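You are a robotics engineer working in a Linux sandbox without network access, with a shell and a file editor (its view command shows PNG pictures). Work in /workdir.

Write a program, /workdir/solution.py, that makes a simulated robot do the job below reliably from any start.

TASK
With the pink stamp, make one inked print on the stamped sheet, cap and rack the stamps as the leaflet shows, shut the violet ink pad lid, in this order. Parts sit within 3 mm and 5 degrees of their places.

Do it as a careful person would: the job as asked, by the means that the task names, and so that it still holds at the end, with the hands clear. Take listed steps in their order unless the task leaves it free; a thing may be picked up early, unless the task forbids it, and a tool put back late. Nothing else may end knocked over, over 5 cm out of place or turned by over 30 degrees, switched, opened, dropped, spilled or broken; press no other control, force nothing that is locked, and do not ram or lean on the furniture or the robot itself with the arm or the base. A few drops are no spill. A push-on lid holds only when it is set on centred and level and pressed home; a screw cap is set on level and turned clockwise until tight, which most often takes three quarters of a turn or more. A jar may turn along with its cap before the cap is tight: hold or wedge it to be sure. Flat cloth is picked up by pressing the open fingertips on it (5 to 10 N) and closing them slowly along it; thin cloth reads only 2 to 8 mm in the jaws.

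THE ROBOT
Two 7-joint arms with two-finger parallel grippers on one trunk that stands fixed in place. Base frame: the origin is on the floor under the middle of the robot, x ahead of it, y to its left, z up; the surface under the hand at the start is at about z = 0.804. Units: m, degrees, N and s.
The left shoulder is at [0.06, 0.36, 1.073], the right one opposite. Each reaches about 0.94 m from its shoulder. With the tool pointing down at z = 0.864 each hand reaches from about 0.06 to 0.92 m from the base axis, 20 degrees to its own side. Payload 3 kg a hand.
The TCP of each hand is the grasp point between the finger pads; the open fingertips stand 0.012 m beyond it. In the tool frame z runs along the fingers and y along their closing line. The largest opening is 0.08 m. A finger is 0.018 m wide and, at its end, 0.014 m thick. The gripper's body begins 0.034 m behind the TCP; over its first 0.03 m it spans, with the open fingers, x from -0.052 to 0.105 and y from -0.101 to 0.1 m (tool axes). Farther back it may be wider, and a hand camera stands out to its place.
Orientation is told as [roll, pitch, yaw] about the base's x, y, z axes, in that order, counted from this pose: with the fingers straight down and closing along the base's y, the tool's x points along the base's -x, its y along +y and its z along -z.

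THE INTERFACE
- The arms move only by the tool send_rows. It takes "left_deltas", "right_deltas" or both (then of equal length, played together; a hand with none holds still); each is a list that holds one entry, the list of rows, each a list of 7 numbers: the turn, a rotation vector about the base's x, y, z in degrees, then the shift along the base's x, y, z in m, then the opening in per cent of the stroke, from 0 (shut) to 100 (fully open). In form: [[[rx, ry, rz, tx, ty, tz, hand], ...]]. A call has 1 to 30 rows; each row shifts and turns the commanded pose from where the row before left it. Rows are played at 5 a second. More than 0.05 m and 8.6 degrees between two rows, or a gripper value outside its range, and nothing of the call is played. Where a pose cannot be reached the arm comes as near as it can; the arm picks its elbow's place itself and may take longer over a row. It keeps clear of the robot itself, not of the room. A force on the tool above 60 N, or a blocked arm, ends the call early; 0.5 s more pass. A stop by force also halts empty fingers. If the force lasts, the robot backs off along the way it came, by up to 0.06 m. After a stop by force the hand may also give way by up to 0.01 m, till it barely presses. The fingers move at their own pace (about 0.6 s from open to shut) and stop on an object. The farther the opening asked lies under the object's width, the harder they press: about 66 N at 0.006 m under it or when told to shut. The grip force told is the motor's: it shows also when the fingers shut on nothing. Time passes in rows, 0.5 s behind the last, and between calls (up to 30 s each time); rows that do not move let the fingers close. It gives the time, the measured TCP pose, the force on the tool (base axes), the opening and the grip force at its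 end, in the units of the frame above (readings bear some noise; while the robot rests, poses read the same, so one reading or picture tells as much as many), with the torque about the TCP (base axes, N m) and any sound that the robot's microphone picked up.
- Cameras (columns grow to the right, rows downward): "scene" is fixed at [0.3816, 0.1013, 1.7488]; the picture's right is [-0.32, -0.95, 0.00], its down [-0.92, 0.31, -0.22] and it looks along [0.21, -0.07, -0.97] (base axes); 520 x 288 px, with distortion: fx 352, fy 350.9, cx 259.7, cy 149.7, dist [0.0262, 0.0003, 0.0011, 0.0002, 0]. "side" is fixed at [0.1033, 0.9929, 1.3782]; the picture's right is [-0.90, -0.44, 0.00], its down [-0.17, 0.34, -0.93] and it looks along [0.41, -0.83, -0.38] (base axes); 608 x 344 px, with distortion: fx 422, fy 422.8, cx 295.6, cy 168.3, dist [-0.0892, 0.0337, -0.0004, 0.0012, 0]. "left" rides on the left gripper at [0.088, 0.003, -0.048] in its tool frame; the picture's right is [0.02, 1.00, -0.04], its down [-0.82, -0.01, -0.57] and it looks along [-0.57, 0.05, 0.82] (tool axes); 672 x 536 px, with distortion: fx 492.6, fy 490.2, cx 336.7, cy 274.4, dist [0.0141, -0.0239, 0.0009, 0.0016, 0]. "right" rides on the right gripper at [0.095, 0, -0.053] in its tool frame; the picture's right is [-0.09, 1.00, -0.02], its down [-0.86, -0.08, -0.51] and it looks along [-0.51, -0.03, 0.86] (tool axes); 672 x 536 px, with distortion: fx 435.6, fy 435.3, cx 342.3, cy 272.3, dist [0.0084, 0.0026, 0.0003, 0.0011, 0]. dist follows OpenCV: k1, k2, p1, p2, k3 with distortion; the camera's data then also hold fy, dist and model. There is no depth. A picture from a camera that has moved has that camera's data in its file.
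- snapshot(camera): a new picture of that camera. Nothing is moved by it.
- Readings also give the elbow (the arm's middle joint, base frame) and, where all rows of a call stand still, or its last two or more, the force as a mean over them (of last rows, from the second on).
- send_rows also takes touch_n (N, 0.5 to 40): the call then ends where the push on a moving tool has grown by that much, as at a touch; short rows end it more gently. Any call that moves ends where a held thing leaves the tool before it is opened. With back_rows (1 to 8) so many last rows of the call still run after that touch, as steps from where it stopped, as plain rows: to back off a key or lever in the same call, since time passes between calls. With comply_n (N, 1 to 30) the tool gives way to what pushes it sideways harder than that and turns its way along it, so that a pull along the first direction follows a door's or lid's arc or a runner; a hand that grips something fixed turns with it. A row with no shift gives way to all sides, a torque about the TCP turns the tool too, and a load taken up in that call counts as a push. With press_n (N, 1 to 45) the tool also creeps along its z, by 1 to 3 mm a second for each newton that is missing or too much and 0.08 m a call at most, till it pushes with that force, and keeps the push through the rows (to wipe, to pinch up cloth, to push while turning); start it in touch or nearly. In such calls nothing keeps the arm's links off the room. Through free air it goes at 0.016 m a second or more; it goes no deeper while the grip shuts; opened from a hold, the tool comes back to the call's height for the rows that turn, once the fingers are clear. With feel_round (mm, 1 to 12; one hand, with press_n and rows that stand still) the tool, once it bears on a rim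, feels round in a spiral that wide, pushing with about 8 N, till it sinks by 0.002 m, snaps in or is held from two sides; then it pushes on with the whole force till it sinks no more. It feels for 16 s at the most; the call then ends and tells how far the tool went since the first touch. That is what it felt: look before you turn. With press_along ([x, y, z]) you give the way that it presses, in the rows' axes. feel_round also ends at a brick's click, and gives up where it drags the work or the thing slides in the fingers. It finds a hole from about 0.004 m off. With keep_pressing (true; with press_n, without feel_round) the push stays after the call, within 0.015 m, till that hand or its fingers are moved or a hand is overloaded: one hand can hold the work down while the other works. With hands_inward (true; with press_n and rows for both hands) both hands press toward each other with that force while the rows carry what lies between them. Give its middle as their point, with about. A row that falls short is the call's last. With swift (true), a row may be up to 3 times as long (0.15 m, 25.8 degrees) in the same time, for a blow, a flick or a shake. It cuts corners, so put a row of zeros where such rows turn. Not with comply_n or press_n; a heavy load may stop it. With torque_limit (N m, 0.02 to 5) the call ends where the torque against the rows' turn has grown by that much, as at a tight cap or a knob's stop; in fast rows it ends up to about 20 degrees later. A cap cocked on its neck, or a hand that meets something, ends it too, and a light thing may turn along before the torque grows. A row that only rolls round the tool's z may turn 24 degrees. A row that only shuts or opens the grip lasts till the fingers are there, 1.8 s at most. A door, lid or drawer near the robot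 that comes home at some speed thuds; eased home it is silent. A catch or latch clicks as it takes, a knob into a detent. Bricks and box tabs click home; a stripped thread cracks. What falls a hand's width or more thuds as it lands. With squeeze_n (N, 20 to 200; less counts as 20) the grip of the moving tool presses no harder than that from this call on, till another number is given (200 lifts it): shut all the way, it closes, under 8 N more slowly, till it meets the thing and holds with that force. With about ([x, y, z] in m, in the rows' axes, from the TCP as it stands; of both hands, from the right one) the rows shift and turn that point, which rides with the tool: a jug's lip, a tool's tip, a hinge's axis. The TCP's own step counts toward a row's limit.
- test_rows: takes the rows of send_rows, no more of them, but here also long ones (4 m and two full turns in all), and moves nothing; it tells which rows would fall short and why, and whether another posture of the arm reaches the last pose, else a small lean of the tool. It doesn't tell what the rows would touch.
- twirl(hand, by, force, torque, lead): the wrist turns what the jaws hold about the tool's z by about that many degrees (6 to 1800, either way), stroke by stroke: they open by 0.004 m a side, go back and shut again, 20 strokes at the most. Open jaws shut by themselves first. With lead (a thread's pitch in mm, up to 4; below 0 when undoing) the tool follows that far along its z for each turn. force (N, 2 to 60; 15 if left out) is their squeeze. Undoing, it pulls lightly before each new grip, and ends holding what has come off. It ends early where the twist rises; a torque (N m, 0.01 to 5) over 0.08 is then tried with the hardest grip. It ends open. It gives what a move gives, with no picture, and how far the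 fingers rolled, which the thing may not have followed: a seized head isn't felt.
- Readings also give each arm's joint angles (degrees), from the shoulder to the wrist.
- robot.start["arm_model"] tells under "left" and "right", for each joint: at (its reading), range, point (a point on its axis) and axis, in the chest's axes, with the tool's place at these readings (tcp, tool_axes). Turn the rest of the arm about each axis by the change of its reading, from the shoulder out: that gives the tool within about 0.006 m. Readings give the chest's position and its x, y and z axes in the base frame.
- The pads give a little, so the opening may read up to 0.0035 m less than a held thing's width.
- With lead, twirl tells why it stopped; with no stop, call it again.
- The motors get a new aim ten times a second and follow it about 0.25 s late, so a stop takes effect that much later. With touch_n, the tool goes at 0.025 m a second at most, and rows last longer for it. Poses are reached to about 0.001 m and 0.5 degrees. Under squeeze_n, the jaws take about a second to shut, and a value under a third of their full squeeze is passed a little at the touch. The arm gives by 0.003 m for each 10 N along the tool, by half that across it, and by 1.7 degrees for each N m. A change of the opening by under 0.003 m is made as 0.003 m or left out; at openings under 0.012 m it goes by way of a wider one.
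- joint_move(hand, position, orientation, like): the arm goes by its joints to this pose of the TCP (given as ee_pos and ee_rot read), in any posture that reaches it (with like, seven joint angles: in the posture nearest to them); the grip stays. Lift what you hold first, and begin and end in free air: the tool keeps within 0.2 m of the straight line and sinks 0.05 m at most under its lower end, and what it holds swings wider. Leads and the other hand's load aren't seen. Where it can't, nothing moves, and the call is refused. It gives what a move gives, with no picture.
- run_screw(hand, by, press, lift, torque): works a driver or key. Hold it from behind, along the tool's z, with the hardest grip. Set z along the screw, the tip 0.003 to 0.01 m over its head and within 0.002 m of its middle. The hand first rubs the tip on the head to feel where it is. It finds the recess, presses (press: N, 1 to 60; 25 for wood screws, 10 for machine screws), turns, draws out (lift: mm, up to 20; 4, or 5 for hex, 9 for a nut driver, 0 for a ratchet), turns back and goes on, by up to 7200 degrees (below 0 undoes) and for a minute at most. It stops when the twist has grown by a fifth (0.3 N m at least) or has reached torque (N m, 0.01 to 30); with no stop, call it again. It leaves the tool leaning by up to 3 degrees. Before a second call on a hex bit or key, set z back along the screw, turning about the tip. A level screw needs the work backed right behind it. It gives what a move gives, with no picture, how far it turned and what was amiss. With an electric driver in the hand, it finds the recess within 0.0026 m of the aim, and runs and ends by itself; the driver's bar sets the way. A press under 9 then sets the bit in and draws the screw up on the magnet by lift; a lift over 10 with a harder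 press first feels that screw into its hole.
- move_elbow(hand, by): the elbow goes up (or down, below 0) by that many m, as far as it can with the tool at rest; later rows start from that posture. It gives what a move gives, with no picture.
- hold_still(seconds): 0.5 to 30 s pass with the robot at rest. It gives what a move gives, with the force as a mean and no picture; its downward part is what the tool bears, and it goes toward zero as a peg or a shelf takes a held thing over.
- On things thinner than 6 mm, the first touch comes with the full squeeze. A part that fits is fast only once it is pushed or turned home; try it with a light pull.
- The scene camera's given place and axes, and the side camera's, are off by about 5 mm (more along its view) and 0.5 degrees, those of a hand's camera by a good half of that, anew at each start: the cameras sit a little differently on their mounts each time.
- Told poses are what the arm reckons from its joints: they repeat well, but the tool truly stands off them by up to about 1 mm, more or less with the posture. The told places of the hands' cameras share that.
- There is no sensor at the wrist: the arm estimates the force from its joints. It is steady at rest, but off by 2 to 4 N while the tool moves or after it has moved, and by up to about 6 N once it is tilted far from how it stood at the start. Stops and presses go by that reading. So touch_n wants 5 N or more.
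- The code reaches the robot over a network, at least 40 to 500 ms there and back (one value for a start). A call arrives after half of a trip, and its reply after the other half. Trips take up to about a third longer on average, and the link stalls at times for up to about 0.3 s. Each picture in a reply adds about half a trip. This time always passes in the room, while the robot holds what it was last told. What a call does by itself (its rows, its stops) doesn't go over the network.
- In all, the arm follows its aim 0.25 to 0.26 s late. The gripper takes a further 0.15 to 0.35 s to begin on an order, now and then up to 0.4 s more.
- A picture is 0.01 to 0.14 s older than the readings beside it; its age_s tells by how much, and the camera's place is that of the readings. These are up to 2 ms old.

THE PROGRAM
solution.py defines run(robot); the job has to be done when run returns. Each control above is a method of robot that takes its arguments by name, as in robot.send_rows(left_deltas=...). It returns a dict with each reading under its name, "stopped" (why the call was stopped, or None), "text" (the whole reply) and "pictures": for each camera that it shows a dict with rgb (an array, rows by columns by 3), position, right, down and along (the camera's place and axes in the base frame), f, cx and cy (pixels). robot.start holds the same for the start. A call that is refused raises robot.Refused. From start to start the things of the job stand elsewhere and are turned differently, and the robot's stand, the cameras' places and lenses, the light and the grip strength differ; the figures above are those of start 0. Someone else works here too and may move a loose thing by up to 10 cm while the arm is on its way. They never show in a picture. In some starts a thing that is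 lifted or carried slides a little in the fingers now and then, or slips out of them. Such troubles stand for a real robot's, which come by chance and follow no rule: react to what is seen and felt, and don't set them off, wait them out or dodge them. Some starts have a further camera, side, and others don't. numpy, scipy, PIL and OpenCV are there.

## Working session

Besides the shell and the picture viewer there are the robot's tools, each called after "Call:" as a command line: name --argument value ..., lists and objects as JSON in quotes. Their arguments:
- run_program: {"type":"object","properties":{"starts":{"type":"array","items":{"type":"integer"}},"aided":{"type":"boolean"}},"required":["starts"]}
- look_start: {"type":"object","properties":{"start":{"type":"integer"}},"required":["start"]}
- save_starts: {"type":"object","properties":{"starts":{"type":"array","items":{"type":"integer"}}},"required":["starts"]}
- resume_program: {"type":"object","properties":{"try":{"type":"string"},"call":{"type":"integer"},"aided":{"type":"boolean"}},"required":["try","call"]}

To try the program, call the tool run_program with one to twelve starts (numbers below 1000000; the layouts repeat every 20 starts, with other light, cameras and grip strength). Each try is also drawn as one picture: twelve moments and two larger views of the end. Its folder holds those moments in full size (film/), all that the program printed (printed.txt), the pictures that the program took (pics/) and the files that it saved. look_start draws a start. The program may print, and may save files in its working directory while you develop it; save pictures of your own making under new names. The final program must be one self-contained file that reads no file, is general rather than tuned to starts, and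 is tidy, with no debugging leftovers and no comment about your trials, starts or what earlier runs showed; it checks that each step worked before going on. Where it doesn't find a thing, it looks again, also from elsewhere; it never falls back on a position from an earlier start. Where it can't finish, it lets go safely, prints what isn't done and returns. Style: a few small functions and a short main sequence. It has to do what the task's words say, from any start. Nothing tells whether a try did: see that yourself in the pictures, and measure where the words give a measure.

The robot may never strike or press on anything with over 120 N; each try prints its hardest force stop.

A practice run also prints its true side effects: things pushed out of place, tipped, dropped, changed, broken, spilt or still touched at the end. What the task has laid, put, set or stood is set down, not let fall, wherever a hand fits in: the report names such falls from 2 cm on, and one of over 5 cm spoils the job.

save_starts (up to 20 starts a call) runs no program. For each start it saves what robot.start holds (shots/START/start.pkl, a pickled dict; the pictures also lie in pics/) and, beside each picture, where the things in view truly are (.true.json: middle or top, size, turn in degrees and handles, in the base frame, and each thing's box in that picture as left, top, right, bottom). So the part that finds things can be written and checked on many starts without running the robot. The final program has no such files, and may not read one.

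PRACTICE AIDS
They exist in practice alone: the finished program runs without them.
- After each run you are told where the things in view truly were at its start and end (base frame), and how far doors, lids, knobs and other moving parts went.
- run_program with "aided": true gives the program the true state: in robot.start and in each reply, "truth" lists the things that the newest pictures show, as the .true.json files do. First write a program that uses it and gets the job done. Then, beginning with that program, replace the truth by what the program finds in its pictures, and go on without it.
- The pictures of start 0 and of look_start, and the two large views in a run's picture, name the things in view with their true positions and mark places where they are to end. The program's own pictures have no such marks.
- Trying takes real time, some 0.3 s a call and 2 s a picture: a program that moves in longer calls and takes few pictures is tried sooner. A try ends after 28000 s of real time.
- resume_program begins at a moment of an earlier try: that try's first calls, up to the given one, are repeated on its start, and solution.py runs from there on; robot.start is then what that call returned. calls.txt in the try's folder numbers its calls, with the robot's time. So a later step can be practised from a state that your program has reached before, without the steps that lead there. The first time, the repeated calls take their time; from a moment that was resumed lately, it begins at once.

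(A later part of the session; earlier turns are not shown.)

```bash
cd /workdir && cat src/c_fit.py src/d_find.py
```

```text
# ---------------------------------------------------------------- wire models fitted to edges

def log_colour(rgb, blur):
    """Per pixel: log brightness, log red over green and log blue over green."""
    red, green, blue = cv2.split(np.log(cv2.GaussianBlur(rgb.astype(np.float32), (0, 0), blur) + 8))
    return np.dstack([(red + green + blue) / 3, red - green, blue - green])


def edge_maps(view):
    """The picture's edges as doubled-angle vectors, one map for each of BLURS."""
    if not hasattr(view, "edges"):
        colour = log_colour(view.rgb, 0.8)
        dx, dy = cv2.Scharr(colour, -1, 1, 0) / 32, cv2.Scharr(colour, -1, 0, 1) / 32
        doubled = np.dstack([(dx * dx - dy * dy).sum(2), (2 * dx * dy).sum(2)])
        strength = np.sqrt(np.linalg.norm(doubled, axis=2)) + 1e-6
        doubled /= (strength * (0.012 + 1.6 * cv2.GaussianBlur(strength, (0, 0), 2.5)))[..., None]
        view.edges = [cv2.GaussianBlur(doubled, (0, 0), blur) for blur in BLURS]
    return view.edges


def edge_support(view, points, tangents, level=0):
    """How well an edge of the picture runs along each tangent, for (poses, points, 3) arrays."""
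    pixels = view.project(points)
    du, dv = np.moveaxis(view.project(points + 0.3 * MM * tangents) - pixels, -1, 0)
    edges = cv2.remap(edge_maps(view)[level], pixels.astype(np.float32), None, cv2.INTER_LINEAR)
    return (edges[..., 0] * (dv * dv - du * du) - 2 * edges[..., 1] * du * dv) / (du * du + dv * dv + 1e-9)


def fit(views, wire, pose, shifts, turns=(), rounds=12):
    """Move a pose (position, rotation) till its wire model lies on the pictures' edges.

    shifts and turns are vectors that give the directions and ranges of the search.
    Returns the pose and the mean edge support of what is in view."""
    moves = np.array([[*v, 0, 0, 0] for v in shifts] + [[0, 0, 0, *v] for v in turns])
    mean, spread = np.zeros(len(moves)), np.eye(len(moves))
    place, rot = pose
    for count in [900] + [220] * rounds + [1]:
        trials = np.clip(mean + RANDOM.standard_normal((count, len(moves))) @ np.linalg.cholesky(spread).T, -4, 4)
        trials[0] = mean
        steps = trials @ moves
        places, rots = place + steps[:, :3], Rot.from_rotvec(steps[:, 3:], degrees=True) * rot
        back, support = rots.inv().as_matrix(), []
        for view in views:
            points, tangents = wire(view, (places[0], rots[0]))
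            points = points @ back + places[:, None]
            scatter = view.project(points[:30]).std(0).mean()
            support.append(edge_support(view, points, tangents @ back, np.searchsorted(BLURS[1:], scatter / 3)))
        support = np.concatenate(support, 1)
        score = support.mean(1)
        best = trials[np.argsort(0.002 * (trials ** 2).sum(1) - score)[:20]]
        spread = 0.25 * spread + 0.75 * (best - best.mean(0)).T @ (best - best.mean(0)) / len(best)
        mean = best[:8].mean(0)
    return (places[0], rots[0]), score[0] / max(0.55, np.mean(support != 0))


def circle(radius, centre, count=40):
    angle = np.linspace(0, 2 * np.pi, count, endpoint=False)[:, None]
    spoke = np.cos(angle) * X + np.sin(angle) * Y
    return centre + radius * spoke, np.cross(Z, spoke)


def line(start, end, gap=1.5):
    count = max(2, int(np.linalg.norm(end - start) / gap))
    points = start + (np.arange(count)[:, None] + 0.5) / count * (end - start)
    return points, np.tile(unit(end - start), (count, 1))


def rectangle(width, depth, centre, gap=4):
    corners = centre + np.array([[1, 1, 0], [-1, 1, 0], [-1, -1, 0], [1, -1, 0]]) * [width / 2, depth / 2, 0]
    return [line(corners[i - 1], corners[i], gap) for i in range(4)]


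def joined(curves):
    """Curves drawn in millimetres as one wire model in metres."""
    points, tangents = map(np.concatenate, zip(*curves))
    return points * MM, tangents


class Flat:
    """Wire model whose edges all show from above."""

    def __init__(self, *curves):
        self.wire = joined(curves)

    def __call__(self, view, pose):
        return self.wire


class Turned:
    """Wire model of a round part, from its sections (height, outer and inner radius in mm) bottom to top.

    Its origin is the middle of its height."""

    def __init__(self, name, *sections):
        self.name = name
        heights, self.outer, self.inner = np.array(sections, float).T
        self.levels = np.r_[0, np.cumsum(heights)] - heights.sum() / 2
        self.half, self.radius = self.levels[-1] * MM, self.outer.max() * MM
        self.rings = []
        outer = np.r_[0, self.outer, 0]
        for level, below, above in zip(self.levels, outer, outer[1:]):
            self.rings += [circle(r, level * Z, int(3.5 * r)) for r in {below, above} if r and below != above]
        self.rings += [circle(self.inner[i], self.levels[i] * Z, 30) for i in (0, -1) if self.inner[i]]

    def solid(self, points):
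        height, radius = points[..., 2] / MM, np.hypot(points[..., 0], points[..., 1]) / MM
        section = np.searchsorted(self.levels[1:-1], height)
        return (abs(height) < self.levels[-1]) & (radius < self.outer[section] - 0.1) & (radius >= self.inner[section])

    def depth(self, rot):
        """How far the part reaches below its middle when it is turned like this."""
        upward = np.clip(rot.apply(Z)[2], -1, 1)
        lowest_ends = np.minimum(upward * self.levels[:-1], upward * self.levels[1:])
        return MM * np.max(self.outer * np.sqrt(1 - upward ** 2) - lowest_ends)

    def __call__(self, view, pose):
        place, rot = pose
        eye = rot.inv().apply(view.pos - place)
        side = unit(np.cross(Z, eye))
        limbs = [line(sign * r * side + low * Z, sign * r * side + high * Z)
                 for low, high, r in zip(self.levels, self.levels[1:], self.outer) for sign in (1, -1)]
        points, tangents = joined(self.rings + limbs)
        sight = points + unit(eye - points) * np.geomspace(0.5 * MM, 40 * MM, 28)[:, None, None]
        seen = ~self.solid(sight).any(0)
        return points[seen], tangents[seen]


BLURS = (0.5, 1.2, 2.5, 5.0)
KNOB = [(15.6, 6.6, 0), (2.8, 8.9, 3.85)]
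STAMP = Turned("stamp", (2.7, 9.0, 0), (5.4, 10.8, 0), (5.3, 12.15, 0), *KNOB)
CAP = Turned("cap", (8.0, 13.08, 10.93), (1.6, 13.08, 0))
CAPPED = Turned("capped stamp", (9.8, 13.08, 0), (6.1, 12.15, 0), *KNOB)
HOLES = np.array([[-48, 12, 0], [0, 12, 0], [48, 12, 0]])
LABELS = HOLES - 32 * Y
STAND = Flat(*rectangle(156, 72, 0 * Z, 8), *(circle(13.6, hole) for hole in HOLES),
             *(side for label in LABELS for side in rectangle(41, 24.3, label)))
PAD = Flat(*rectangle(82.3, 51.6, -30 * Y), *rectangle(86.5, 56.5, -30 * Y - Z))
LID = Flat(*rectangle(88.9, 57.6, 29.4 * Y - 0.4 * Z))
STAND_HEIGHT, HINGE_HEIGHT = 24 * MM, 8.5 * MM


# ---------------------------------------------------------------- finding the things

SURE = 0.53                                 # edge support from which a part counts as seen
COLOURS = ("pink", "teal", "cream")
HUES = {"pink": (-22, 30), "cream": (-72, 19), "teal": (180, 30), "violet": (80, 45)}   # middle, half width


def palette_of(views):
    """The log colour of white paper in these pictures, and that of the table's wood relative to it."""
    colours = np.concatenate([log_colour(view.rgb, 1.2)[::4, ::4].reshape(-1, 3) for view in views])
    blue = colours @ [1, -1 / 3, 2 / 3]
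    white = np.median(colours[blue > np.percentile(blue, 92)], 0)
    return {"white": white, "wood": np.median(colours[colours[:, 2] < np.median(colours[:, 2])], 0) - white}


def tint_at(view, points):
    """Log colour relative to white at an (m, n, 3) array of points, and which of them are in view."""
    if not hasattr(view, "tint"):
        view.tint = np.dstack([log_colour(view.rgb, 1.0) - view.palette["white"], np.ones(view.rgb.shape[:2])])
    tint = view.sample(view.tint.astype(np.float32), points)
    return tint[..., :3], tint[..., 3] > 0.99


def has_hue(tint, colour):
    middle, width = HUES[colour]
    chroma = (tint[..., 1] + 1j * tint[..., 2]) * np.exp(-1j * np.radians(middle))
    return (abs(np.angle(chroma, deg=True)) < width) & (abs(chroma) > 0.09) & (tint[..., 2] > -0.7)


def smooth(image, pixels):
    return cv2.GaussianBlur(image.astype(np.float32), (0, 0), pixels)


def peaks(score, grid, count, floor):
    tops = (score == cv2.dilate(score, np.ones((11, 11)))) & (score > floor)
    return grid[tops][np.argsort(-score[tops])[:count]]


def placed(pose, offsets):
    """Points given in millimetres in a pose's own axes."""
    return pose[0] + MM * np.asarray(offsets) @ pose[1].as_matrix().T


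def best_fit(views, wire, poses, shifts, turns=()):
    """The best of the fits from several first guesses."""
    if len(poses) > 1:
        poses = [max((fit(views, wire, pose, shifts, turns, 5) for pose in poses), key=lambda f: f[1])[0]]
        shifts, turns = 0.4 * np.array(shifts), 0.4 * np.array(turns)
    return fit(views, wire, poses[0], shifts, turns)


def colour_at(view, points):
    """The name of the stamp colour that most of these points have, or None."""
    tint = tint_at(view, points[None])[0]
    return next((colour for colour in COLOURS if has_hue(tint, colour).mean() > 0.5), None)


def in_front(leaflet, points):
    """How far the points are from the leaflet's face, on the robot's side."""
    return points @ leaflet[0] - leaflet[1]


def covers(pose, low, high, points):
    """Which points lie over a rectangle given by two corners in millimetres in a pose's own axes."""
    local = ((points - pose[0]) @ pose[1].as_matrix())[..., :2] / MM
    return ((local > low) & (local < high)).all(-1)


def ground(desk, points):
    """The points, moved up or down onto what lies there: the stand, the pad or the table."""
    height = np.maximum(STAND_HEIGHT * covers(desk.stand, (-78, -36), (78, 36), points),
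                        HINGE_HEIGHT * covers(desk.pad, (-43, -58), (43, 58), points))
    return points * [1, 1, 0] + np.multiply.outer(desk.top + height, Z)


def part_seeds(view, desk, colour, near, within):
    """Places in the picture where a small patch of this colour stands out from its surroundings."""
    grid = ground(desk, level_grid(*DESK, 2 * MM, desk.top)) + 0.012 * Z
    tint, seen = tint_at(view, grid)
    soft = smooth(tint * [0.4, 1, 1], 1.2)
    around = [np.linalg.norm(soft - np.roll(soft, step[:2], (0, 1)), axis=2)
              for step in circle(13, 0 * Z, 12)[0].round().astype(int)]
    contrast = np.minimum(np.sort(around, 0)[2], 0.6) * has_hue(smooth(tint, 1), colour) * (tint[..., 0] > -1.6)
    score = smooth(cv2.morphologyEx(contrast, cv2.MORPH_OPEN, np.ones((4, 4))), 4)
    free = seen & (in_front(desk.leaflet, grid) > 0.02) & (np.linalg.norm((grid - near)[..., :2], axis=2) < within)
    return peaks(score * free, grid, 6, 0.03)


def fit_resting(view, desk, shape, seed, fallen):
    """Fit a part that rests near the seed, on its end or fallen over."""
    rots = [euler(0, 90 if shape is CAP else 96, yaw) for yaw in range(0, 360, 30)] if fallen else [euler()]
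    guesses = [(ground(desk, seed) + shape.depth(rot) * Z, rot) for rot in rots]
    return best_fit([view], shape, guesses, np.diag([4, 4, 0.7]) * MM, np.diag([2, 2, 12])[:3 * fallen])


def is_fallen(pose):
    return abs(pose[1].apply(Z)[2]) < 0.7


def gapes(view, cap):
    """Whether the mouth of a cap that lies flat shows from above."""
    mouth, along = joined([circle(CAP.inner[0], CAP.levels[-1] * Z)])
    if DEBUG: print("   gape", edge_support(view, cap[0] + mouth[None], along).mean().round(2))
    return edge_support(view, cap[0] + mouth[None], along).mean() > 0.45


def find_part(view, desk, shape, colour, near=np.zeros(3), within=2.0, fallen_too=True):
    """The pose of a loose part of this shape and colour, or None."""
    seeds = part_seeds(view, desk, colour, near, within)
    if shape is CAP:                            # a stamp's foot looks much like a cap
        seeds = [seed for seed in seeds if fit_resting(view, desk, STAMP, seed, False)[1] < SURE]
    for fallen in (False, True)[:1 + fallen_too]:
        fits = [fit_resting(view, desk, shape, seed, fallen) for seed in seeds]
        if DEBUG: print("   seed", colour, shape.name, fallen, sorted(round(float(f[1]), 2) for f in fits)[::-1])
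        for pose, support in sorted(fits, key=lambda found: -found[1]):
            if support > SURE - 0.08 * fallen and colour_at(view, placed(pose, circle(5, 0 * Z)[0])) == colour:
                if DEBUG and fallen: show("found", view, shape, pose, support)
                return (pose[0], euler(180)) if shape is CAP and not fallen and gapes(view, pose) else pose
    return None


def hue_map(views, colour, grid, lightest=1.0):
    """For each grid point, the share of the pictures in which it has this colour."""
    tints = [tint_at(view, grid) for view in views]
    votes = sum(has_hue(tint, colour) & (tint[..., 0] < lightest) & seen for tint, seen in tints)
    return votes / (0.5 + sum(seen for _, seen in tints))


def nearest_views(views, point, count=3):
    """The pictures that have this point closest to their middle."""
    return sorted(views, key=lambda view: np.linalg.norm(view.project(point) - view.lens[:2, 2] * [1, 0.8]))[:count]


def find_stand(views, desk):
    """The pose of the stand's top and the colours of its labels, or None."""
    grid = level_grid(*DESK, 2 * MM, desk.top + STAND_HEIGHT)
    teal = smooth(hue_map(views, "teal", grid), 8) * (in_front(desk.leaflet, grid) > 0)
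    for seed in peaks(teal, grid, 3, 0.05):
        close, guesses = nearest_views(views, seed), []
        for yaw, label in itertools.product(range(0, 360, 15), LABELS):
            pose = placed((seed, euler(yaw=yaw)), -label), euler(yaw=yaw)
            if set(label_colours(close[0], pose)) == set(COLOURS):
                guesses.append(pose)
        if guesses:
            pose, support = best_fit(close, STAND, guesses, [4 * MM * X, 4 * MM * Y, MM * Z], [6 * Z])
            if DEBUG: print("   stand", len(guesses), round(support, 2))
            if support > 0.5 and set(label_colours(close[0], pose)) == set(COLOURS):
                return pose, label_colours(close[0], pose)
    return None


def label_colours(view, stand):
    patch = np.array([[x, y, 0] for x in (-15, -12, 12, 15) for y in (-6, 0, 6)])
    return [colour_at(view, placed(stand, label + patch)) for label in LABELS]


def fit_lid(views, pad):
    """How far the lid stands open, in degrees, and the edge support for that."""
    angles = np.arange(30, 181)
    turns = (pad[1] * Rot.from_rotvec(np.outer(180 - angles, X), degrees=True)).inv().as_matrix()
    points, tangents = LID.wire
    support = np.mean([edge_support(view, pad[0] + points @ turns, tangents @ turns, 1) for view in views], (0, 2))
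    return angles[support.argmax()], support.max()


def find_pad(views, desk):
    """The pose of the open violet pad (origin on the hinge, y away from the felt) and its lid's angle, or None."""
    grid = level_grid(*DESK, MM, desk.top + HINGE_HEIGHT / 2)
    rim = hue_map(views, "violet", grid, -0.8) > 0.4
    count, patches = cv2.connectedComponents(cv2.dilate(rim.astype(np.uint8), np.ones((5, 5))))
    for patch in np.argsort(-np.bincount(patches[rim], minlength=count))[:min(3, count - 1)]:
        centre, (long, short), yaw = cv2.minAreaRect(grid[rim & (patches == patch)][:, :2].astype(np.float32))
        rot = euler(yaw=yaw + 90 * (long < short))
        centre = np.r_[centre, desk.top + HINGE_HEIGHT]
        close = nearest_views(views, centre, 4)
        pad, support = fit(close, PAD, (placed((centre, rot), 30 * Y), rot), np.diag([3, 3, 0.5]) * MM, [4 * Z])
        if DEBUG: print("   pad", round(support, 2), long, short)
        if support > 0.35:
            sides = pad, (placed(pad, -60 * Y), euler(yaw=180) * pad[1])
            pad = max(sides, key=lambda side: fit_lid(close, side)[1])
            if DEBUG: print("   lid", [fit_lid(close, side) for side in sides])
            return pad, fit_lid(close, pad)[0]
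    return None


def paper_and_ink(views, grid):
    """Which points of a level grid are clean paper, and which are inked paper."""
    clean, inked, count = 0, 0, 0.5
    for view in views:
        tint, seen = tint_at(view, grid)
        relief = tint[..., 0] - cv2.morphologyEx(tint[..., 0], cv2.MORPH_CLOSE, np.ones((9, 9)))
        neutral = (abs(tint[..., 1]) < 0.12) & (abs(tint[..., 2] + 0.03) < 0.17) & (tint[..., 0] > -1.0)
        clean = clean + (seen & neutral & (relief > -0.12))
        inked = inked + (seen & (tint[..., 2] > 0.12) & (relief < -0.15))
        count = count + seen
    return clean / count > 0.28, inked / count > 0.28


def clearance(free):
    return cv2.distanceTransform(np.pad(free, 1).astype(np.uint8), cv2.DIST_L2, 5)[1:-1, 1:-1]


def find_blank(views, desk):
    """The roomiest blank place on the sheet that already bears prints, or None."""
    grid = level_grid(*DESK, MM, desk.top)
    clean, inked = paper_and_ink(views, grid)
    free = (in_front(desk.leaflet, grid) > 5 * MM) & ~covers(desk.pad, (-55, -70), (55, 70), grid)
    paper = cv2.morphologyEx((clean & free).astype(np.uint8), cv2.MORPH_CLOSE, np.ones((15, 15)))
    count, sheets = cv2.connectedComponents(paper)
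    prints = np.bincount(sheets[inked & free & (paper > 0)], minlength=count)
    room = clearance(clean & ~inked & free & (sheets == prints.argmax()))
    if DEBUG: print("   blank", np.sort(prints)[-3:], room.max())
    return grid.reshape(-1, 3)[room.argmax()] if prints.max() > 150 and room.max() > 20 else None


def bare_wood(view, grid):
    """Which points of a level grid show the table itself."""
    tint, seen = tint_at(view, grid)
    tint, wood = smooth(tint, 1), view.palette["wood"]
    return seen & (abs(tint[..., 1] - wood[1]) < 0.15) & (tint[..., 2] < 0.55 * wood[2])


def find_bare(view, desk, near):
    """A clear place on the table close to this one."""
    grid = level_grid(near[:2] - 0.16, near[:2] + 0.16, 2 * MM, desk.top)
    wood = cv2.morphologyEx(bare_wood(view, grid).astype(np.uint8), cv2.MORPH_CLOSE, np.ones((5, 5)))
    score = np.minimum(2 * MM * clearance(wood), 0.08) - 0.3 * np.linalg.norm((grid - near)[..., :2], axis=2)
    return grid.reshape(-1, 3)[score.argmax()]


def hits_leaflet(desk, place, yaw):
    """Whether the gripper's body would touch the leaflet with the fingers at this place."""
    corners = placed((place, euler(yaw=yaw)), [[35, 101, 45], [35, -101, 45], [-105, 0, 60]])
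    return in_front(desk.leaflet, corners).min() < 5 * MM


def free_yaw(view, desk, place, preferred):
    """The hand's heading, near the preferred one, at which the fingers come down beside a part on nothing else."""
    grid = level_grid(place[:2] - 0.07, place[:2] + 0.07, 2 * MM, desk.top + 0.012)
    taken = ~bare_wood(view, grid) & tint_at(view, grid)[1]

    def cost(yaw):
        along, across, _ = np.moveaxis(abs((grid - place) @ euler(yaw=yaw).as_matrix()), -1, 0)
        crowded = taken[(along < 0.013) & (across > 0.017) & (across < 0.038)].mean()
        return crowded + hits_leaflet(desk, place, yaw) + abs(yaw - preferred) / 700

    return min(preferred + np.arange(-60, 61, 15), key=cost)
```

```bash
cd /workdir && cat src/e_hand.py src/z_debug.py dev/build.py dev/resume.py
```

```text
# ---------------------------------------------------------------- the hands

TIP = 12.3 * MM                             # fingertips beyond the TCP
CLEAR = 62 * MM                             # height over the table that clears the racked stamps
UPRIGHT_REACH, LEANING_REACH = 0.775, 0.82  # from the shoulder, with the tool upright and leaning out


class Trouble(Exception):
    """A step did not go as planned."""


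def need(found, what):
    if found is None:
        raise Trouble(f"cannot find {what}")
    return found


def level_distance(a, b):
    return np.linalg.norm(a[:2] - b[:2])


def lower_end(shape, pose):
    return pose[0] - pose[1].apply(shape.half * Z)


class Hand:
    """One arm with its gripper and camera. Poses are (position, rotation from pointing straight down)."""

    def __init__(self, desk, side):
        self.desk, self.side = desk, side
        self.sign = 1 if side == "left" else -1
        self.shoulder = np.array(desk.robot.start["arm_model"][side]["point"][0])
        self.aim, self.opening_asked = self.pose, 0.08
        self.load = self.hold = None            # (shape, colour), and its pose in the hand's axes
        self.mount, self.palette = np.zeros(6), None
        view = View(desk.robot.start["pictures"][side])
        self.eye, self.gaze = self.aim[1].inv().apply([view.pos - self.aim[0], view.axes[:, 2]])

    @property
    def other(self):
        return next(hand for hand in self.desk.hands if hand is not self)

    @property
    def pose(self):
        return np.array(self.desk.reading[self.side + "_ee_pos"]), euler(*self.desk.reading[self.side + "_ee_rot"])

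    @property
    def opening(self):
        return self.desk.reading[self.side + "_opening"]

    @property
    def force(self):
        return np.array(self.desk.reading[self.side + "_ft_force"])

    @property
    def load_pose(self):
        place, rot = self.pose
        return place + rot.apply(self.hold[0]), rot * self.hold[1]

    @property
    def load_end(self):
        return lower_end(self.load[0], self.load_pose)

    def distance(self, place):
        return level_distance(place, self.shoulder)

    def heading(self, place):
        """A yaw halfway between straight ahead and straight away from the shoulder."""
        return np.degrees(np.arctan2(*(place - self.shoulder)[1::-1])) / 2

    def send(self, steps, **options):
        rows = [[*map(float, step), self.opening_asked / 0.0008] for step in steps]
        reply = self.desk.reading = self.desk.robot.send_rows(**{self.side + "_deltas": [rows]}, **options)
        self.desk.heard += "".join(line for line in reply["text"].splitlines() if "heard" in line)
        for step in steps:
            self.aim = self.aim[0] + step[3:], Rot.from_rotvec(step[:3], degrees=True) * self.aim[1]
        if reply["stopped"] or "press_n" in options:
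            self.aim = self.pose
        if DEBUG: note(self, reply)
        for hand in self.desk.hands:
            if hand.load and hand.opening < 6 * MM:
                hand.load = None
                raise Trouble(f"the {hand.side} hand lost what it held")
        if reply["stopped"] and "touch_n" not in options:
            raise Trouble(f"the {self.side} arm was stopped: {reply['stopped']}")
        return reply

    def wait(self, rows=2, **options):
        return self.send(np.zeros((rows, 6)), **options)

    def grip(self, opening, **options):
        self.opening_asked = opening
        return self.wait(1, **options)

    def move(self, *poses, step=0.045, rest=0, **options):
        """Go through the poses along straight lines."""
        steps, (place, rot) = [], self.aim
        for next_place, next_rot in poses:
            whole = np.r_[(next_rot * rot.inv()).as_rotvec(degrees=True), next_place - place]
            count = int(max(np.linalg.norm(whole[:3]) / 8, np.linalg.norm(whole[3:]) / step)) + 1
            steps += [whole / count] * count
            place, rot = next_place, next_rot
        steps += [np.zeros(6)] * rest
        for first in range(0, len(steps), 30):
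            reply = self.send(steps[first:first + 30], **options)
            if reply["stopped"]:
                break
        return reply

    def shift(self, by, **options):
        return self.move((self.aim[0] + by, self.aim[1]), **options)

    def reach(self, *poses, within=MM):
        """Go through the poses and correct till the readings show the last one."""
        place, rot = poses[-1]
        for _ in range(4):
            self.move(*poses, rest=2)
            if np.linalg.norm(place - self.pose[0]) > 3 * MM:
                self.wait(3)
            miss = np.linalg.norm(place - self.pose[0])
            if DEBUG and miss > 3 * MM: print("   short", self.side, place.round(3), (self.pose[0] - place).round(4))
            if miss < within and (rot * self.pose[1].inv()).magnitude() < np.radians(1):
                return
            self.aim, poses = self.pose, poses[-1:]
        if miss > within + 2 * MM:
            raise Trouble(f"the {self.side} hand cannot reach {place.round(3)}")

    def creep(self, mouth, way):
        """Bring the load's end up to a mouth in short steps, each of which corrects the sideways error."""
        for gap in (7, 4, 1.5) + (4, 1.5) * 3:
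            self.shift(mouth - gap * MM * way - self.load_end, step=4 * MM, rest=1)
            if DEBUG: print("     creep", ((self.load_end - mouth) * 1e3).round(2))
            if gap < 2 and np.linalg.norm(np.cross(mouth - self.load_end, way)) < 0.3 * MM:
                break

    def over(self, pose):
        """The pose, raised if need be till fingers and load clear everything on the table."""
        hanging = max(TIP, np.linalg.norm(self.load_end - self.pose[0])) if self.load else TIP
        return np.r_[pose[0][:2], max(pose[0][2], self.desk.top + CLEAR + hanging)], pose[1]

    def park(self):
        pose = np.array([0.43, 0.36 * self.sign, self.desk.top + 0.11]), euler()
        if level_distance(self.aim[0], pose[0]) > 0.03:
            self.reach(self.over(self.aim), pose, within=0.02)

    def travel(self, pose, within=MM):
        """Get the other arm out of the way, then go up, across and down to the pose."""
        self.other.park()
        self.reach(self.over(self.aim), self.over(pose), pose, within=within)

    def look(self):
        picture = self.desk.robot.snapshot(camera=self.side)["pictures"][self.side]
        if DEBUG: return record(self, View(picture, self.mount, self.palette))
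        return View(picture, self.mount, self.palette)

    def look_at(self, place, distance, pitch=0, yaw=0):
        rot = euler(0, pitch, yaw)
        self.travel((np.r_[place[:2], self.desk.top] - rot.apply(self.eye + distance * self.gaze), rot), 0.02)
        return self.look()

    def fit_load(self, view):
        """Where the load is, as either hand's picture shows it."""
        axes = self.pose[1].as_matrix().T
        for scope in (1, 2.5):
            pose, support = fit([view], self.load[0], self.load_pose, 2 * MM * scope * axes,
                                [axes[0], 2.5 * scope ** 2 * axes[1]])
            if DEBUG: show("load", view, self.load[0], pose, support, self)
            if support > 0.38:
                return pose
        raise Trouble(f"cannot make out what the {self.side} hand holds")

    def gauge(self):
        """Take a picture and measure in it how the load sits in the fingers."""
        view = self.look()
        (place, rot), (centre, turn) = self.pose, self.fit_load(view)
        self.hold = rot.inv().apply(centre - place), rot.inv() * turn
        return view

    def carrying(self, end, rot):
        """The hand's pose that puts the load's lower end there, and its axis along the rotation's z."""
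        rot = rot * Rot.align_vectors([Z], [self.hold[1].apply(Z)])[0]
        return end - rot.apply(lower_end(self.load[0], self.hold)), rot

    def release(self):
        """Open the fingers and draw them back off the load."""
        self.load = None
        self.grip(self.opening + 0.02)
        self.shift(self.aim[1].apply(0.035 * Z), step=0.008)


class Desk:
    """The robot and what it has learnt about the table in this run."""

    def __init__(self, robot):
        self.robot, self.reading = robot, robot.start
        self.top = NOMINAL_TOP
        self.leaflet = self.stand = self.labels = self.pad = self.blank = None
        self.tries, self.heard = 0, ""          # of the step in hand
        self.sheet_touched = False
        self.parts = {}                         # (shape, colour): pose when last seen
        self.hands = [Hand(self, "right"), Hand(self, "left")]

    def nearest_hand(self, *places):
        return min(self.hands, key=lambda hand: max(map(hand.distance, places)))

    def holder(self, part):
        return next((hand for hand in self.hands if hand.load == part), None)


DEBUG = True
import builtins, pickle
LOG = []
SHOTS = []
META = []
def print(*a):
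    t = " ".join(map(str, a))
    if __name__ == "sol": return builtins.print(t)
    open("log.txt", "a").write(t + "\n")
    if ":" in t[:16] and not t.startswith(" ") or t.startswith("PRINT"): builtins.print(t[:110])
def note(hand, r):
    e = [l[:90] for l in r["text"].split("\n") if l and not l.startswith(("left", "right", "chest", "time_s", "stops so far"))]
    if e: print("      t", r["time_s"], hand.side, r[hand.side + "_ee_pos"], r[hand.side + "_opening"], r[hand.side + "_ft_force"], e)
def record(hand, view):
    d = hand.desk
    META.append(dict(side=hand.side, mount=hand.mount.copy(), palette=hand.palette, top=d.top, leaflet=d.leaflet, stand=d.stand, pad=d.pad, labels=d.labels,
                     read={k: v for k, v in d.reading.items() if k not in ("pictures", "text", "arm_model")}))
    pickle.dump(META, open("meta.pkl", "wb"))
    view.index = len(META) - 1
    print("      look", view.index, hand.side, "t", d.reading["time_s"])
    return view
def show(tag, v, w, p, support, hand=None):
    rel = ""
    if hand:
        q = hand.pose[1].inv()
        rel = "%s %s o%.1f" % ((q.apply(p[0] - hand.pose[0]) * 1e3).round(1), np.degrees(q.apply(p[1].apply(Z))[:2]).round(1), hand.opening * 1e3)
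    print("     ", tag, v.index, p[0].round(4), "s %.2f" % support, rel)
    A = v.project(p[0] + p[1].apply(w(v, p)[0])); size = 160
    c = (A.max(0) + A.min(0)) / 2; k = size / 1.4 / (A.max(0) - A.min(0)).max()
    im = cv2.warpAffine(v.rgb[:, :, ::-1].copy(), np.array([[-k, 0, size / 2 + k * c[0]], [0, -k, size / 2 + k * c[1]]]), (size, size))
    im = (255 * (im / 255.) ** .7).astype(np.uint8)
    for q in (c - A) * k + size / 2: cv2.circle(im, (int(q[0] + .5), int(q[1] + .5)), 0, (0, 0, 255), -1)
    cv2.putText(im, "%s %d %.2f" % (tag[:6], v.index, support), (2, 11), 0, .4, (0, 255, 255))
    SHOTS.append(im)
    ims = SHOTS + [im * 0] * (-len(SHOTS) % 12)
    cv2.imwrite("fits.jpg", np.vstack([np.hstack(ims[i:i + 12]) for i in range(0, len(ims), 12)]))
import glob,sys
open(sys.argv[1] if len(sys.argv)>1 else '/workdir/dev/sol.py','w').write(''.join(open(f).read() for f in sorted(glob.glob('/workdir/src/*.py'))))
"""usage: resume.py RUN LOOK codefile -> solution.py that restores the desk as at that look; prints the call number"""
import sys,os,glob,pickle;sys.path[:0]=['/workdir/dev']
from cam import run_pics
M=run_pics(glob.glob('/workdir/runs/'+sys.argv[1])[0]);i=int(sys.argv[2]);m=M[i]
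st={k:m[k] for k in ('top','leaflet','stand','pad','labels')}
hs={x['side']:(x['mount'],x['palette']) for x in M}
os.system('python /workdir/dev/build.py')
code=''.join('    '+l for l in open(sys.argv[3]))
open('/workdir/solution.py','w').write(open('/workdir/dev/sol.py').read()+f'''

def run(robot):
    robot.start = dict(robot.start, **robot.hold_still(seconds=0.5))
    robot.start["pictures"] = {{s: robot.snapshot(camera=s)["pictures"][s] for s in ("left", "right")}}
    robot.start.setdefault("arm_model", {{s: {{"point": [[0.06, y, 1.073]]}} for s, y in (("left", .36), ("right", -.36))}})
    desk = Desk(robot)
    st, hs = pickle.loads({pickle.dumps((st,hs))!r})
    desk.__dict__.update(st)
    for h in desk.hands:
        h.mount, h.palette = hs[h.side]
        h.opening_asked = min(0.08, h.opening)
    right, left = desk.hands
{code}
''')
print('call',[l for l in open(os.path.dirname(m['file'])+'/../calls.txt') if 'snapshot' in l][i])
```

```bash
cd /workdir && sed -n 1,420p src/f_job.py
```

```text
# ---------------------------------------------------------------- looking round

# x, y to the hand's own side, distance, pitch, yaw toward the hand's own side
SURVEY = [(0.66, 0.26, 0.42, 5, 0), (0.64, 0.02, 0.32, 0, 55), (0.67, 0.0, 0.28, -18, -10),
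          (0.66, 0.02, 0.32, -10, -65), (0.60, 0.04, 0.42, 14, 0)]
SEARCH = [(0.60, 0.04, 0.38, 14, 0), (0.62, 0.27, 0.38, 10, 0), (0.45, 0.10, 0.36, 22, 0),
          (0.48, 0.36, 0.36, 20, 0), (0.72, 0.10, 0.30, 12, -30)]
MIDDLE = np.array([0.47, 0.0, 0.0])         # where both hands reach with ease
FRONT = MIDDLE - 0.05 * X


def wide_view(hand, x, y, distance, pitch, yaw):
    return hand.look_at(np.array([x, y * hand.sign]), distance, pitch, yaw * hand.sign)


def feel_table(hand, view):
    """The table's height, by touching a bare place with the fingertips."""
    place = find_bare(view, hand.desk, MIDDLE + 0.05 * hand.sign * Y)
    hand.opening_asked = 0.02
    hand.travel((place + (TIP + 0.01) * Z, euler()))
    if not hand.shift(-0.02 * Z, step=1.2 * MM, touch_n=6)["stopped"]:
        raise Trouble("the table is not where the pictures put it")
    return hand.pose[0][2] - TIP


def survey(desk):
    """Calibrate both hand cameras and find the table, leaflet, stand, pad and sheet."""
    views, points, tops = {}, [], {}
    for hand in desk.hands:
        hand.mount, hand.opening_asked = np.zeros(6), 0.08
        views[hand] = [wide_view(hand, *where) for where in SURVEY]
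        hand.palette = palette_of(views[hand])
        for view in views[hand]:
            view.palette = hand.palette
        hand.mount, desk.top, seen = calibrate(views[hand])
        tops[hand] = desk.top, feel_table(hand, views[hand][-1])
        points.append(seen)
    if DEBUG: print("tops", np.round(list(tops.values()), 4))
    if np.ptp(list(tops.values())) > 7 * MM:
        raise Trouble("pictures and touch disagree about the table's height")
    desk.top = np.mean([felt for _, felt in tops.values()])
    for hand in desk.hands:
        hand.mount[:3] += (desk.top - tops[hand][0]) * views[hand][0].axes[2]
        for view in views[hand]:
            view.remount(hand.mount)
    views = sum(views.values(), [])
    desk.leaflet = leaflet_plane(np.concatenate(points), desk.top)
    desk.stand, desk.labels = search(desk, find_stand, "the stand", views)
    desk.pad = search(desk, find_pad, "the violet pad", views)[0]
    desk.blank = search(desk, find_blank, "the stamped sheet", views)


def search(desk, finder, what, views=()):
    """What the finder makes of the given pictures, or else of new ones from other places."""
    found = finder(views, desk) if views else None
    places = np.roll(SEARCH, -(desk.tries // 2), 0)
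    for where, hand in itertools.product(places, sorted(desk.hands, key=lambda hand: abs(hand.aim[0][1]))):
        if found is None:
            found = finder([wide_view(hand, *where)], desk)
    return need(found, what)


def locate(desk, part):
    """The pose of a loose part: as last seen, or else as found by looking round."""
    def finder(views, desk):
        for other in itertools.product((STAMP, CAP), COLOURS):
            if not desk.tries and other != part and other not in desk.parts and not desk.holder(other):
                if pose := find_part(views[0], desk, *other, fallen_too=False):
                    desk.parts[other] = pose
        return find_part(views[0], desk, *part)

    if part not in desk.parts:
        desk.parts[part] = search(desk, finder, f"the {part[1]} {part[0].name}")
    return desk.parts[part]


# ---------------------------------------------------------------- picking up and putting down

def lean_for(hand, *places):
    """How far the tool has to lean outward to reach all these places."""
    return np.clip((max(map(hand.distance, places)) - UPRIGHT_REACH) / 0.0032, 0, 14)


def inspect(hand, part):
    """Look closely at a loose part. Returns the picture; raises Trouble if the part is not as last seen."""
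    before = locate(hand.desk, part)
    view = hand.look_at(before[0], 0.19, -lean_for(hand, before[0]), hand.heading(before[0]))
    del hand.desk.parts[part]
    pose = need(find_part(view, hand.desk, *part, before[0], 0.15), f"the {part[1]} {part[0].name} where it was")
    hand.desk.parts[part] = pose
    if level_distance(pose[0], before[0]) > 0.015 or pose[1].apply(Z) @ before[1].apply(Z) < 0.8:
        raise Trouble(f"the {part[1]} {part[0].name} lies differently now")
    return view


def drag_clear(hand, shape, pose):
    """Press the shut fingers on a hemmed-in part and draw it toward the open table."""
    thickest = placed(pose, -5 * Z) if is_fallen(pose) and shape is not CAP else pose[0]
    hand.move(hand.over(hand.aim), step=0.015)
    hand.opening_asked = 0
    hand.travel((thickest + (shape.depth(pose[1]) + TIP + 0.03) * Z, euler(0, -lean_for(hand, thickest))))
    hand.shift(-0.038 * Z, step=2 * MM, touch_n=6)
    if hand.pose[0][2] - TIP < thickest[2] + shape.depth(pose[1]) + 4 * MM:
        hand.shift(0.035 * unit((FRONT - thickest) * [1, 1, 0]), step=2.5 * MM, press_n=6)


def close_on(hand, part, grasp):
    """Come down on a part, making sure on the way that it is still there, and lift it."""
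    desk, shape = hand.desk, part[0]
    pose = desk.parts.pop(part)
    hand.opening_asked = 0.038
    hand.travel((grasp[0] + 0.045 * Z, grasp[1]))
    hand.move((grasp[0] + 0.02 * Z, grasp[1]), step=5 * MM, rest=1, touch_n=9)
    view = hand.look()
    now, support = fit([view], shape, pose, np.diag([2, 2, 0.3]) * MM)
    if DEBUG: show("near", view, shape, now, support)
    if support < 0.5:
        raise Trouble(f"the {part[1]} {shape.name} is no longer under the hand")
    place = grasp[0] + (now[0] - pose[0]) * [1, 1, 0]
    hand.move((place + 0.015 * Z, grasp[1]), (place, grasp[1]), step=3 * MM, rest=1, touch_n=9)
    if np.linalg.norm(hand.pose[0] - place) > 3 * MM:
        drag_clear(hand, shape, now)
        raise Trouble("the fingers met something on their way down")
    hand.grip(0, squeeze_n=200)
    hand.load = part
    hand.hold = hand.pose[1].inv().apply(now[0] - hand.pose[0]) * [1, 0, 1], hand.pose[1].inv() * now[1]
    hand.move(hand.over(hand.aim), step=0.015, rest=1)
    hand.gauge()


def pick(hand, part, *destinations):
    """Take a standing stamp by its knob or a cap by its wall, leaning enough to reach the destinations."""
    desk, shape = hand.desk, part[0]
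    view = inspect(hand, part)
    place = desk.parts[part][0]
    lean = lean_for(hand, place, *destinations)
    rot = euler(0, -lean, free_yaw(view, desk, place, hand.heading(place)))
    if shape is CAP:
        grasp = np.r_[place[:2], desk.top + (6 + 0.12 * lean) * MM] + rot.apply(8 * MM * Z)
    else:
        grasp = np.r_[place[:2], desk.top + 2 * shape.half - MM] + rot.apply(4 * MM * Z)
    if DEBUG: print("pick", hand.side, part[1], shape.name, place.round(4), rot.as_euler("xyz", degrees=True).round())
    close_on(hand, part, (grasp, rot))


def put_down(hand, rot=None):
    """Set the load on a bare place that both hands reach: on its end, or with the hand turned as given."""
    desk, part = hand.desk, hand.load
    place = find_bare(hand.look_at(FRONT, 0.2, 15), desk, FRONT)
    hand.gauge()
    if rot is None:
        axis = hand.hold[1].apply(Z)
        rot = euler() if is_fallen(hand.hold) else Rot.align_vectors([Z], [axis * np.sign(axis[2])])[0]
    turned = rot * hand.hold[1]
    middle = place + part[0].depth(turned) * Z
    hand.travel((middle + 0.012 * Z - rot.apply(hand.hold[0]), rot))
    hand.shift(-0.011 * Z, step=1.5 * MM, touch_n=7)
    hand.release()
    desk.parts[part] = middle, turned


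def stand_up(hand, part):
    """Carry a fallen part to a clear place, take it there at a slant and tip it onto its end."""
    desk, shape = hand.desk, part[0]
    for lean, final_lean in ((0, 0), (-35, 52)):
        inspect(hand, part)
        pose = desk.parts[part]
        held_at = pose[0] if shape is CAP else placed(pose, (shape.half / MM - 1.4) * Z)
        yaw = np.degrees(np.arctan2(*-pose[1].apply(Z)[1::-1]))         # with the part's top toward the camera
        reverse = 180 * (abs(yaw - hand.heading(held_at)) > 90 and not lean)
        if DEBUG: print("stand_up", hand.side, part[1], shape.name, held_at.round(4), pose[1].apply(Z).round(2), round(yaw), reverse)
        yaw -= np.sign(yaw) * reverse
        if lean_for(hand, held_at) > 6 or hits_leaflet(desk, held_at, yaw):
            drag_clear(hand, shape, pose)
            raise Trouble(f"the {part[1]} {shape.name} lay too far out")
        rot = euler(0, lean, yaw)
        grasp = held_at + rot.apply(6 * MM * Z)
        grasp[2] = max(grasp[2], ground(desk, pose[0])[2] + TIP + (1.5 - lean / 15) * MM)
        close_on(hand, part, (grasp, rot))
        put_down(hand, euler(0, final_lean, hand.sign * (75 - reverse)))


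def bring_in_reach(hand, part):
    """See to it that a loose part stands on its end where this hand can take it."""
    pose = locate(hand.desk, part)
    if is_fallen(pose):
        helper = min(hand.desk.hands, key=lambda h: (lean_for(h, pose[0]) // 6, bool(h.load), h.distance(pose[0])))
        if helper.load:
            put_down(helper)
        stand_up(helper, part)
    elif hand.distance(pose[0]) > max(LEANING_REACH - 0.015, hand.other.distance(pose[0])):
        if hand.other.load:
            put_down(hand.other)
        pick(hand.other, part)
        put_down(hand.other)


def fetch(hand, part, *destinations):
    """Get the part into this hand, from wherever it is."""
    if hand.load == part and hand.hold[1].apply(Z)[2] > 0.9:
        return
    if hand.other.load == part:
        put_down(hand.other)
    if hand.load:
        put_down(hand)
    bring_in_reach(hand, part)
    pick(hand, part, *[place for place in destinations if hand.distance(place) < LEANING_REACH + 0.01])


# ---------------------------------------------------------------- the print

def dab(hand, place, force):
    """Press the held stamp flat on a surface, in one stroke."""
    rot = euler(yaw=hand.heading(place))
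    hand.travel(hand.carrying(place + 0.01 * Z, rot))
    hand.gauge()
    hand.move(hand.carrying(place + 4 * MM * Z, rot), step=3 * MM, rest=2)
    unloaded = hand.force[2]
    for depth in (6.5, 1.2, 1.2, 1.2, 1.2, 1.2, 1.2):
        if hand.force[2] - unloaded < force:
            hand.shift(-depth * MM * Z, step=0.8 * MM, rest=2)
            if DEBUG: print("   dab", (hand.force[2] - unloaded).round(1), ((hand.load_end - place) * 1e3).round(1))
    pressed = hand.force[2] - unloaded
    hand.shift(0.02 * Z, step=4 * MM)
    if pressed < force / 2:
        raise Trouble("the stamp did not meet the surface")


def hover(hand, place):
    """Hold the load over a place and take a picture of both."""
    hand.travel(hand.over(hand.carrying(place, euler(yaw=hand.heading(place)))))
    return hand.gauge()


def ink_share(view, place):
    """The share of a stamp-sized patch of paper that is darker than the paper round it."""
    light = tint_at(view, level_grid(place[:2] - 0.013, place[:2] + 0.013, 0.4 * MM, place[2]))[0][..., 0]
    return np.mean(light < cv2.morphologyEx(light, cv2.MORPH_CLOSE, np.ones((13, 13))) - 0.15)


def shows_print(hand):
    place = hand.desk.blank
    hand.travel(hand.over((place, euler(yaw=hand.heading(place)))), 0.01)
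    share = ink_share(hand.look(), place)
    if DEBUG: print("PRINT", share.round(3))
    return share > 0.02


def ink_stamp(hand):
    desk = hand.desk
    felt = placed(desk.pad, -30 * Y)
    desk.pad = search(desk, find_pad, "the violet pad", [hover(hand, felt)])[0]
    if level_distance(felt, placed(desk.pad, -30 * Y)) > 0.01:
        raise Trouble("the pad was not where it had been")
    dab(hand, placed(desk.pad, -30 * Y + Z), 12)


def make_print(desk):
    hand = desk.nearest_hand(desk.pad[0], desk.blank)
    if desk.sheet_touched and shows_print(hand):
        return
    if not hand.load:
        bring_in_reach(hand.other, (CAP, "pink"))
    fetch(hand, (STAMP, "pink"), desk.pad[0], desk.blank, hole_for(desk, "pink"))
    ink_stamp(hand)
    for _ in range(3):
        patch = level_grid(desk.blank[:2] - 0.018, desk.blank[:2] + 0.018, MM, desk.top)
        if paper_and_ink([hover(hand, desk.blank)], patch)[0].mean() > 0.97:
            break
        desk.blank = search(desk, find_blank, "the stamped sheet", [hand.look_at(desk.blank, 0.3)])
    desk.sheet_touched = True
    dab(hand, desk.blank, 13)
    if not shows_print(hand):
        raise Trouble("the stamp left no print")


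# ---------------------------------------------------------------- capping and racking

def hole_for(desk, colour):
    return placed(desk.stand, HOLES[desk.labels.index(colour)])


def lower_into(hand, mouth, find_mouth):
    """Lower the load into an upward mouth, lining the two up in the same pictures."""
    rot, bias = euler(yaw=hand.heading(mouth)), np.zeros(3)
    mouth = find_mouth(hover(hand, mouth))
    for _ in range(5):
        for height in (9, 7):
            hand.reach(hand.carrying(mouth + height * MM * Z - bias, rot), within=1.5 * MM)
            mouth = find_mouth(hand.gauge())
        hand.creep(mouth - bias, -Z)
        hand.shift(-0.015 * Z, step=MM, touch_n=6)
        if DEBUG: print("   lowered", ((hand.load_end + bias - mouth) * 1e3).round(2))
        if (hand.load_end + bias - mouth)[2] < -3 * MM:
            return
        view = hand.gauge()                     # resting on the rim: both are at one height, which fixes the depth
        mouth, sight = find_mouth(view), hand.load_end - view.pos
        bias = sight * (mouth - hand.load_end)[2] / sight[2]
        if DEBUG: print("   on rim", (bias * 1e3).round(2), ((hand.load_end + bias - mouth) * 1e3).round(2))
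        hand.shift(6 * MM * Z)
    raise Trouble("the stamp keeps catching on the rim")


def press_home(hand, sound):
    """Press harder and harder till the catch is heard, then ease off."""
    for force in (12, 20, 30, 42):
        if sound not in hand.desk.heard:
            hand.wait(6, press_n=force)
    hand.wait(4, press_n=5)
    return sound in hand.desk.heard


def misalignment(stamp_hand, cap_hand):
    """From the die to the cap's mouth; each camera measures across its own line of sight."""
    views = stamp_hand.gauge(), cap_hand.gauge()
    gaps = np.array([lower_end(CAP, cap_hand.fit_load(views[0])) - stamp_hand.load_end,
                     cap_hand.load_end - lower_end(STAMP, stamp_hand.fit_load(views[1]))])
    across = [unit(np.cross(Y, cap_hand.load_end - view.pos)) for view in views]
    return np.linalg.solve([*across, Y], [across[0] @ gaps[0], across[1] @ gaps[1], gaps[:, 1].mean()])


def face_each_other(hand, twist, place):
    """Turn the hand level so that its load points at the other hand, with its end at this place."""
    side = hand.sign * Y
    level = euler(-90 * hand.sign)
    pose = hand.carrying(place, euler(pitch=twist) * level)
    hand.reach((pose[0] + 0.12 * side, euler(-30 * hand.sign)), (pose[0] + 0.08 * side, level),
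               (pose[0] + 0.05 * side, pose[1]), pose)


def turn_down(hand):
    """Draw a level hand back to its own side and point it down again."""
    if hand.aim[1].apply(Z)[2] < 0.5:
        place = hand.aim[0] + 0.07 * hand.sign * Y
        hand.reach((place, hand.aim[1]), (place + 0.04 * hand.sign * Y, euler(-70 * hand.sign)),
                   (place + 0.08 * hand.sign * Y, euler()), within=0.02)


def cap_in_the_air(stamp_hand, cap_hand):
    """Press the stamp into the cap that the other hand holds."""
    desk = stamp_hand.desk
    meeting, toward = MIDDLE + (desk.top + 0.16) * Z, cap_hand.sign * Y
    stamp_hand.park()
    face_each_other(cap_hand, 90, meeting)
    face_each_other(stamp_hand, 0, meeting - 0.019 * toward)
    for _ in range(8):
        gap = misalignment(stamp_hand, cap_hand)
        if DEBUG: print("   gap", (gap * 1e3).round(2))
        apart = cap_hand.load_end - stamp_hand.load_end - gap
        stamp_hand.creep(stamp_hand.load_end + gap, toward)
        stamp_hand.shift(0.017 * toward, step=MM, touch_n=7)
        depth = (stamp_hand.load_end + apart - cap_hand.load_end) @ toward
        if DEBUG: print("   pushed", round(depth * 1e3, 1), desk.reading[cap_hand.side + "_ft_force"])
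        if (depth > 2.5 * MM or "snap" in desk.heard) and press_home(stamp_hand, "snap"):
            return
        stamp_hand.shift((-0.018 - depth) * toward, step=0.005, rest=2)
    raise Trouble("the cap does not click on")


def cap_on_the_table(hand, cap):
    """Press the stamp into a cap that lies with its mouth up."""
    def find_mouth(view):
        pose = need(find_part(view, hand.desk, *cap, place, 0.02, False), "the cap where it was")
        return pose[0] + (CAP.half + 0.4 * MM) * Z

    place = hand.desk.parts.pop(cap)[0]
    lower_into(hand, place, find_mouth)
    if not press_home(hand, "snap"):
        raise Trouble("the cap does not click on")


def join(desk, stamp, cap):
    hole = hole_for(desk, stamp[1])
    hand = desk.holder(stamp) or desk.holder(cap) and desk.holder(cap).other or min(desk.hands, key=lambda hand: max(
        hand.distance(hole), hand.distance(locate(desk, stamp)[0]), hand.other.distance(locate(desk, cap)[0])))
    mouth_up = not desk.holder(cap) and locate(desk, cap)[1].apply(Z)[2] < -0.7
    if not desk.holder(cap):
        bring_in_reach(hand if mouth_up else hand.other, cap)
    fetch(hand, stamp, hole)
    if mouth_up:
        cap_on_the_table(hand, cap)
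    else:
        fetch(hand.other, cap)
        fetch(hand, stamp, hole)
        cap_in_the_air(hand, hand.other)


def cap_stamp(desk, colour):
    stamp, cap = (STAMP, colour), (CAP, colour)
    if "snap" not in desk.heard:
        join(desk, stamp, cap)
    if hand := desk.holder(stamp):
        hand.load, hand.hold = (CAPPED, colour), (placed(hand.hold, -1.3 * Z), hand.hold[1])
    if desk.holder(cap):
        desk.holder(cap).release()


def track_stand(desk, view):
    pose, support = fit([view], STAND, desk.stand, np.diag([2, 2, 1]) * MM, [1.5 * Z])
    if DEBUG: show("stand", view, STAND, pose, support)
    if support < 0.35:
        desk.stand, desk.labels = search(desk, find_stand, "the stand")
        raise Trouble("the stand was not where it had been")
    desk.stand = pose


def is_racked(hand, colour):
    """Look whether the capped stamp stands upright in its hole."""
    desk, hole = hand.desk, hole_for(hand.desk, colour)
    view = hand.look_at(hole, 0.17, -lean_for(hand, hole), hand.heading(hole))
    track_stand(desk, view)
    seat = hole_for(desk, colour) + (CAPPED.half - 8.4 * MM) * Z
    pose, support = fit([view], CAPPED, (seat, euler()), np.diag([1, 1, 0.5]) * MM, [2 * X, 2 * Y])
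    if DEBUG: show("racked %s %.1f" % (((pose[0] - seat) * 1e3).round(1), np.degrees(pose[1].magnitude())), view, CAPPED, pose, support)
    return support > 0.45 and level_distance(pose[0], seat) < 2.5 * MM and pose[1].magnitude() < np.radians(5)


def rack_stamp(desk, colour):
```

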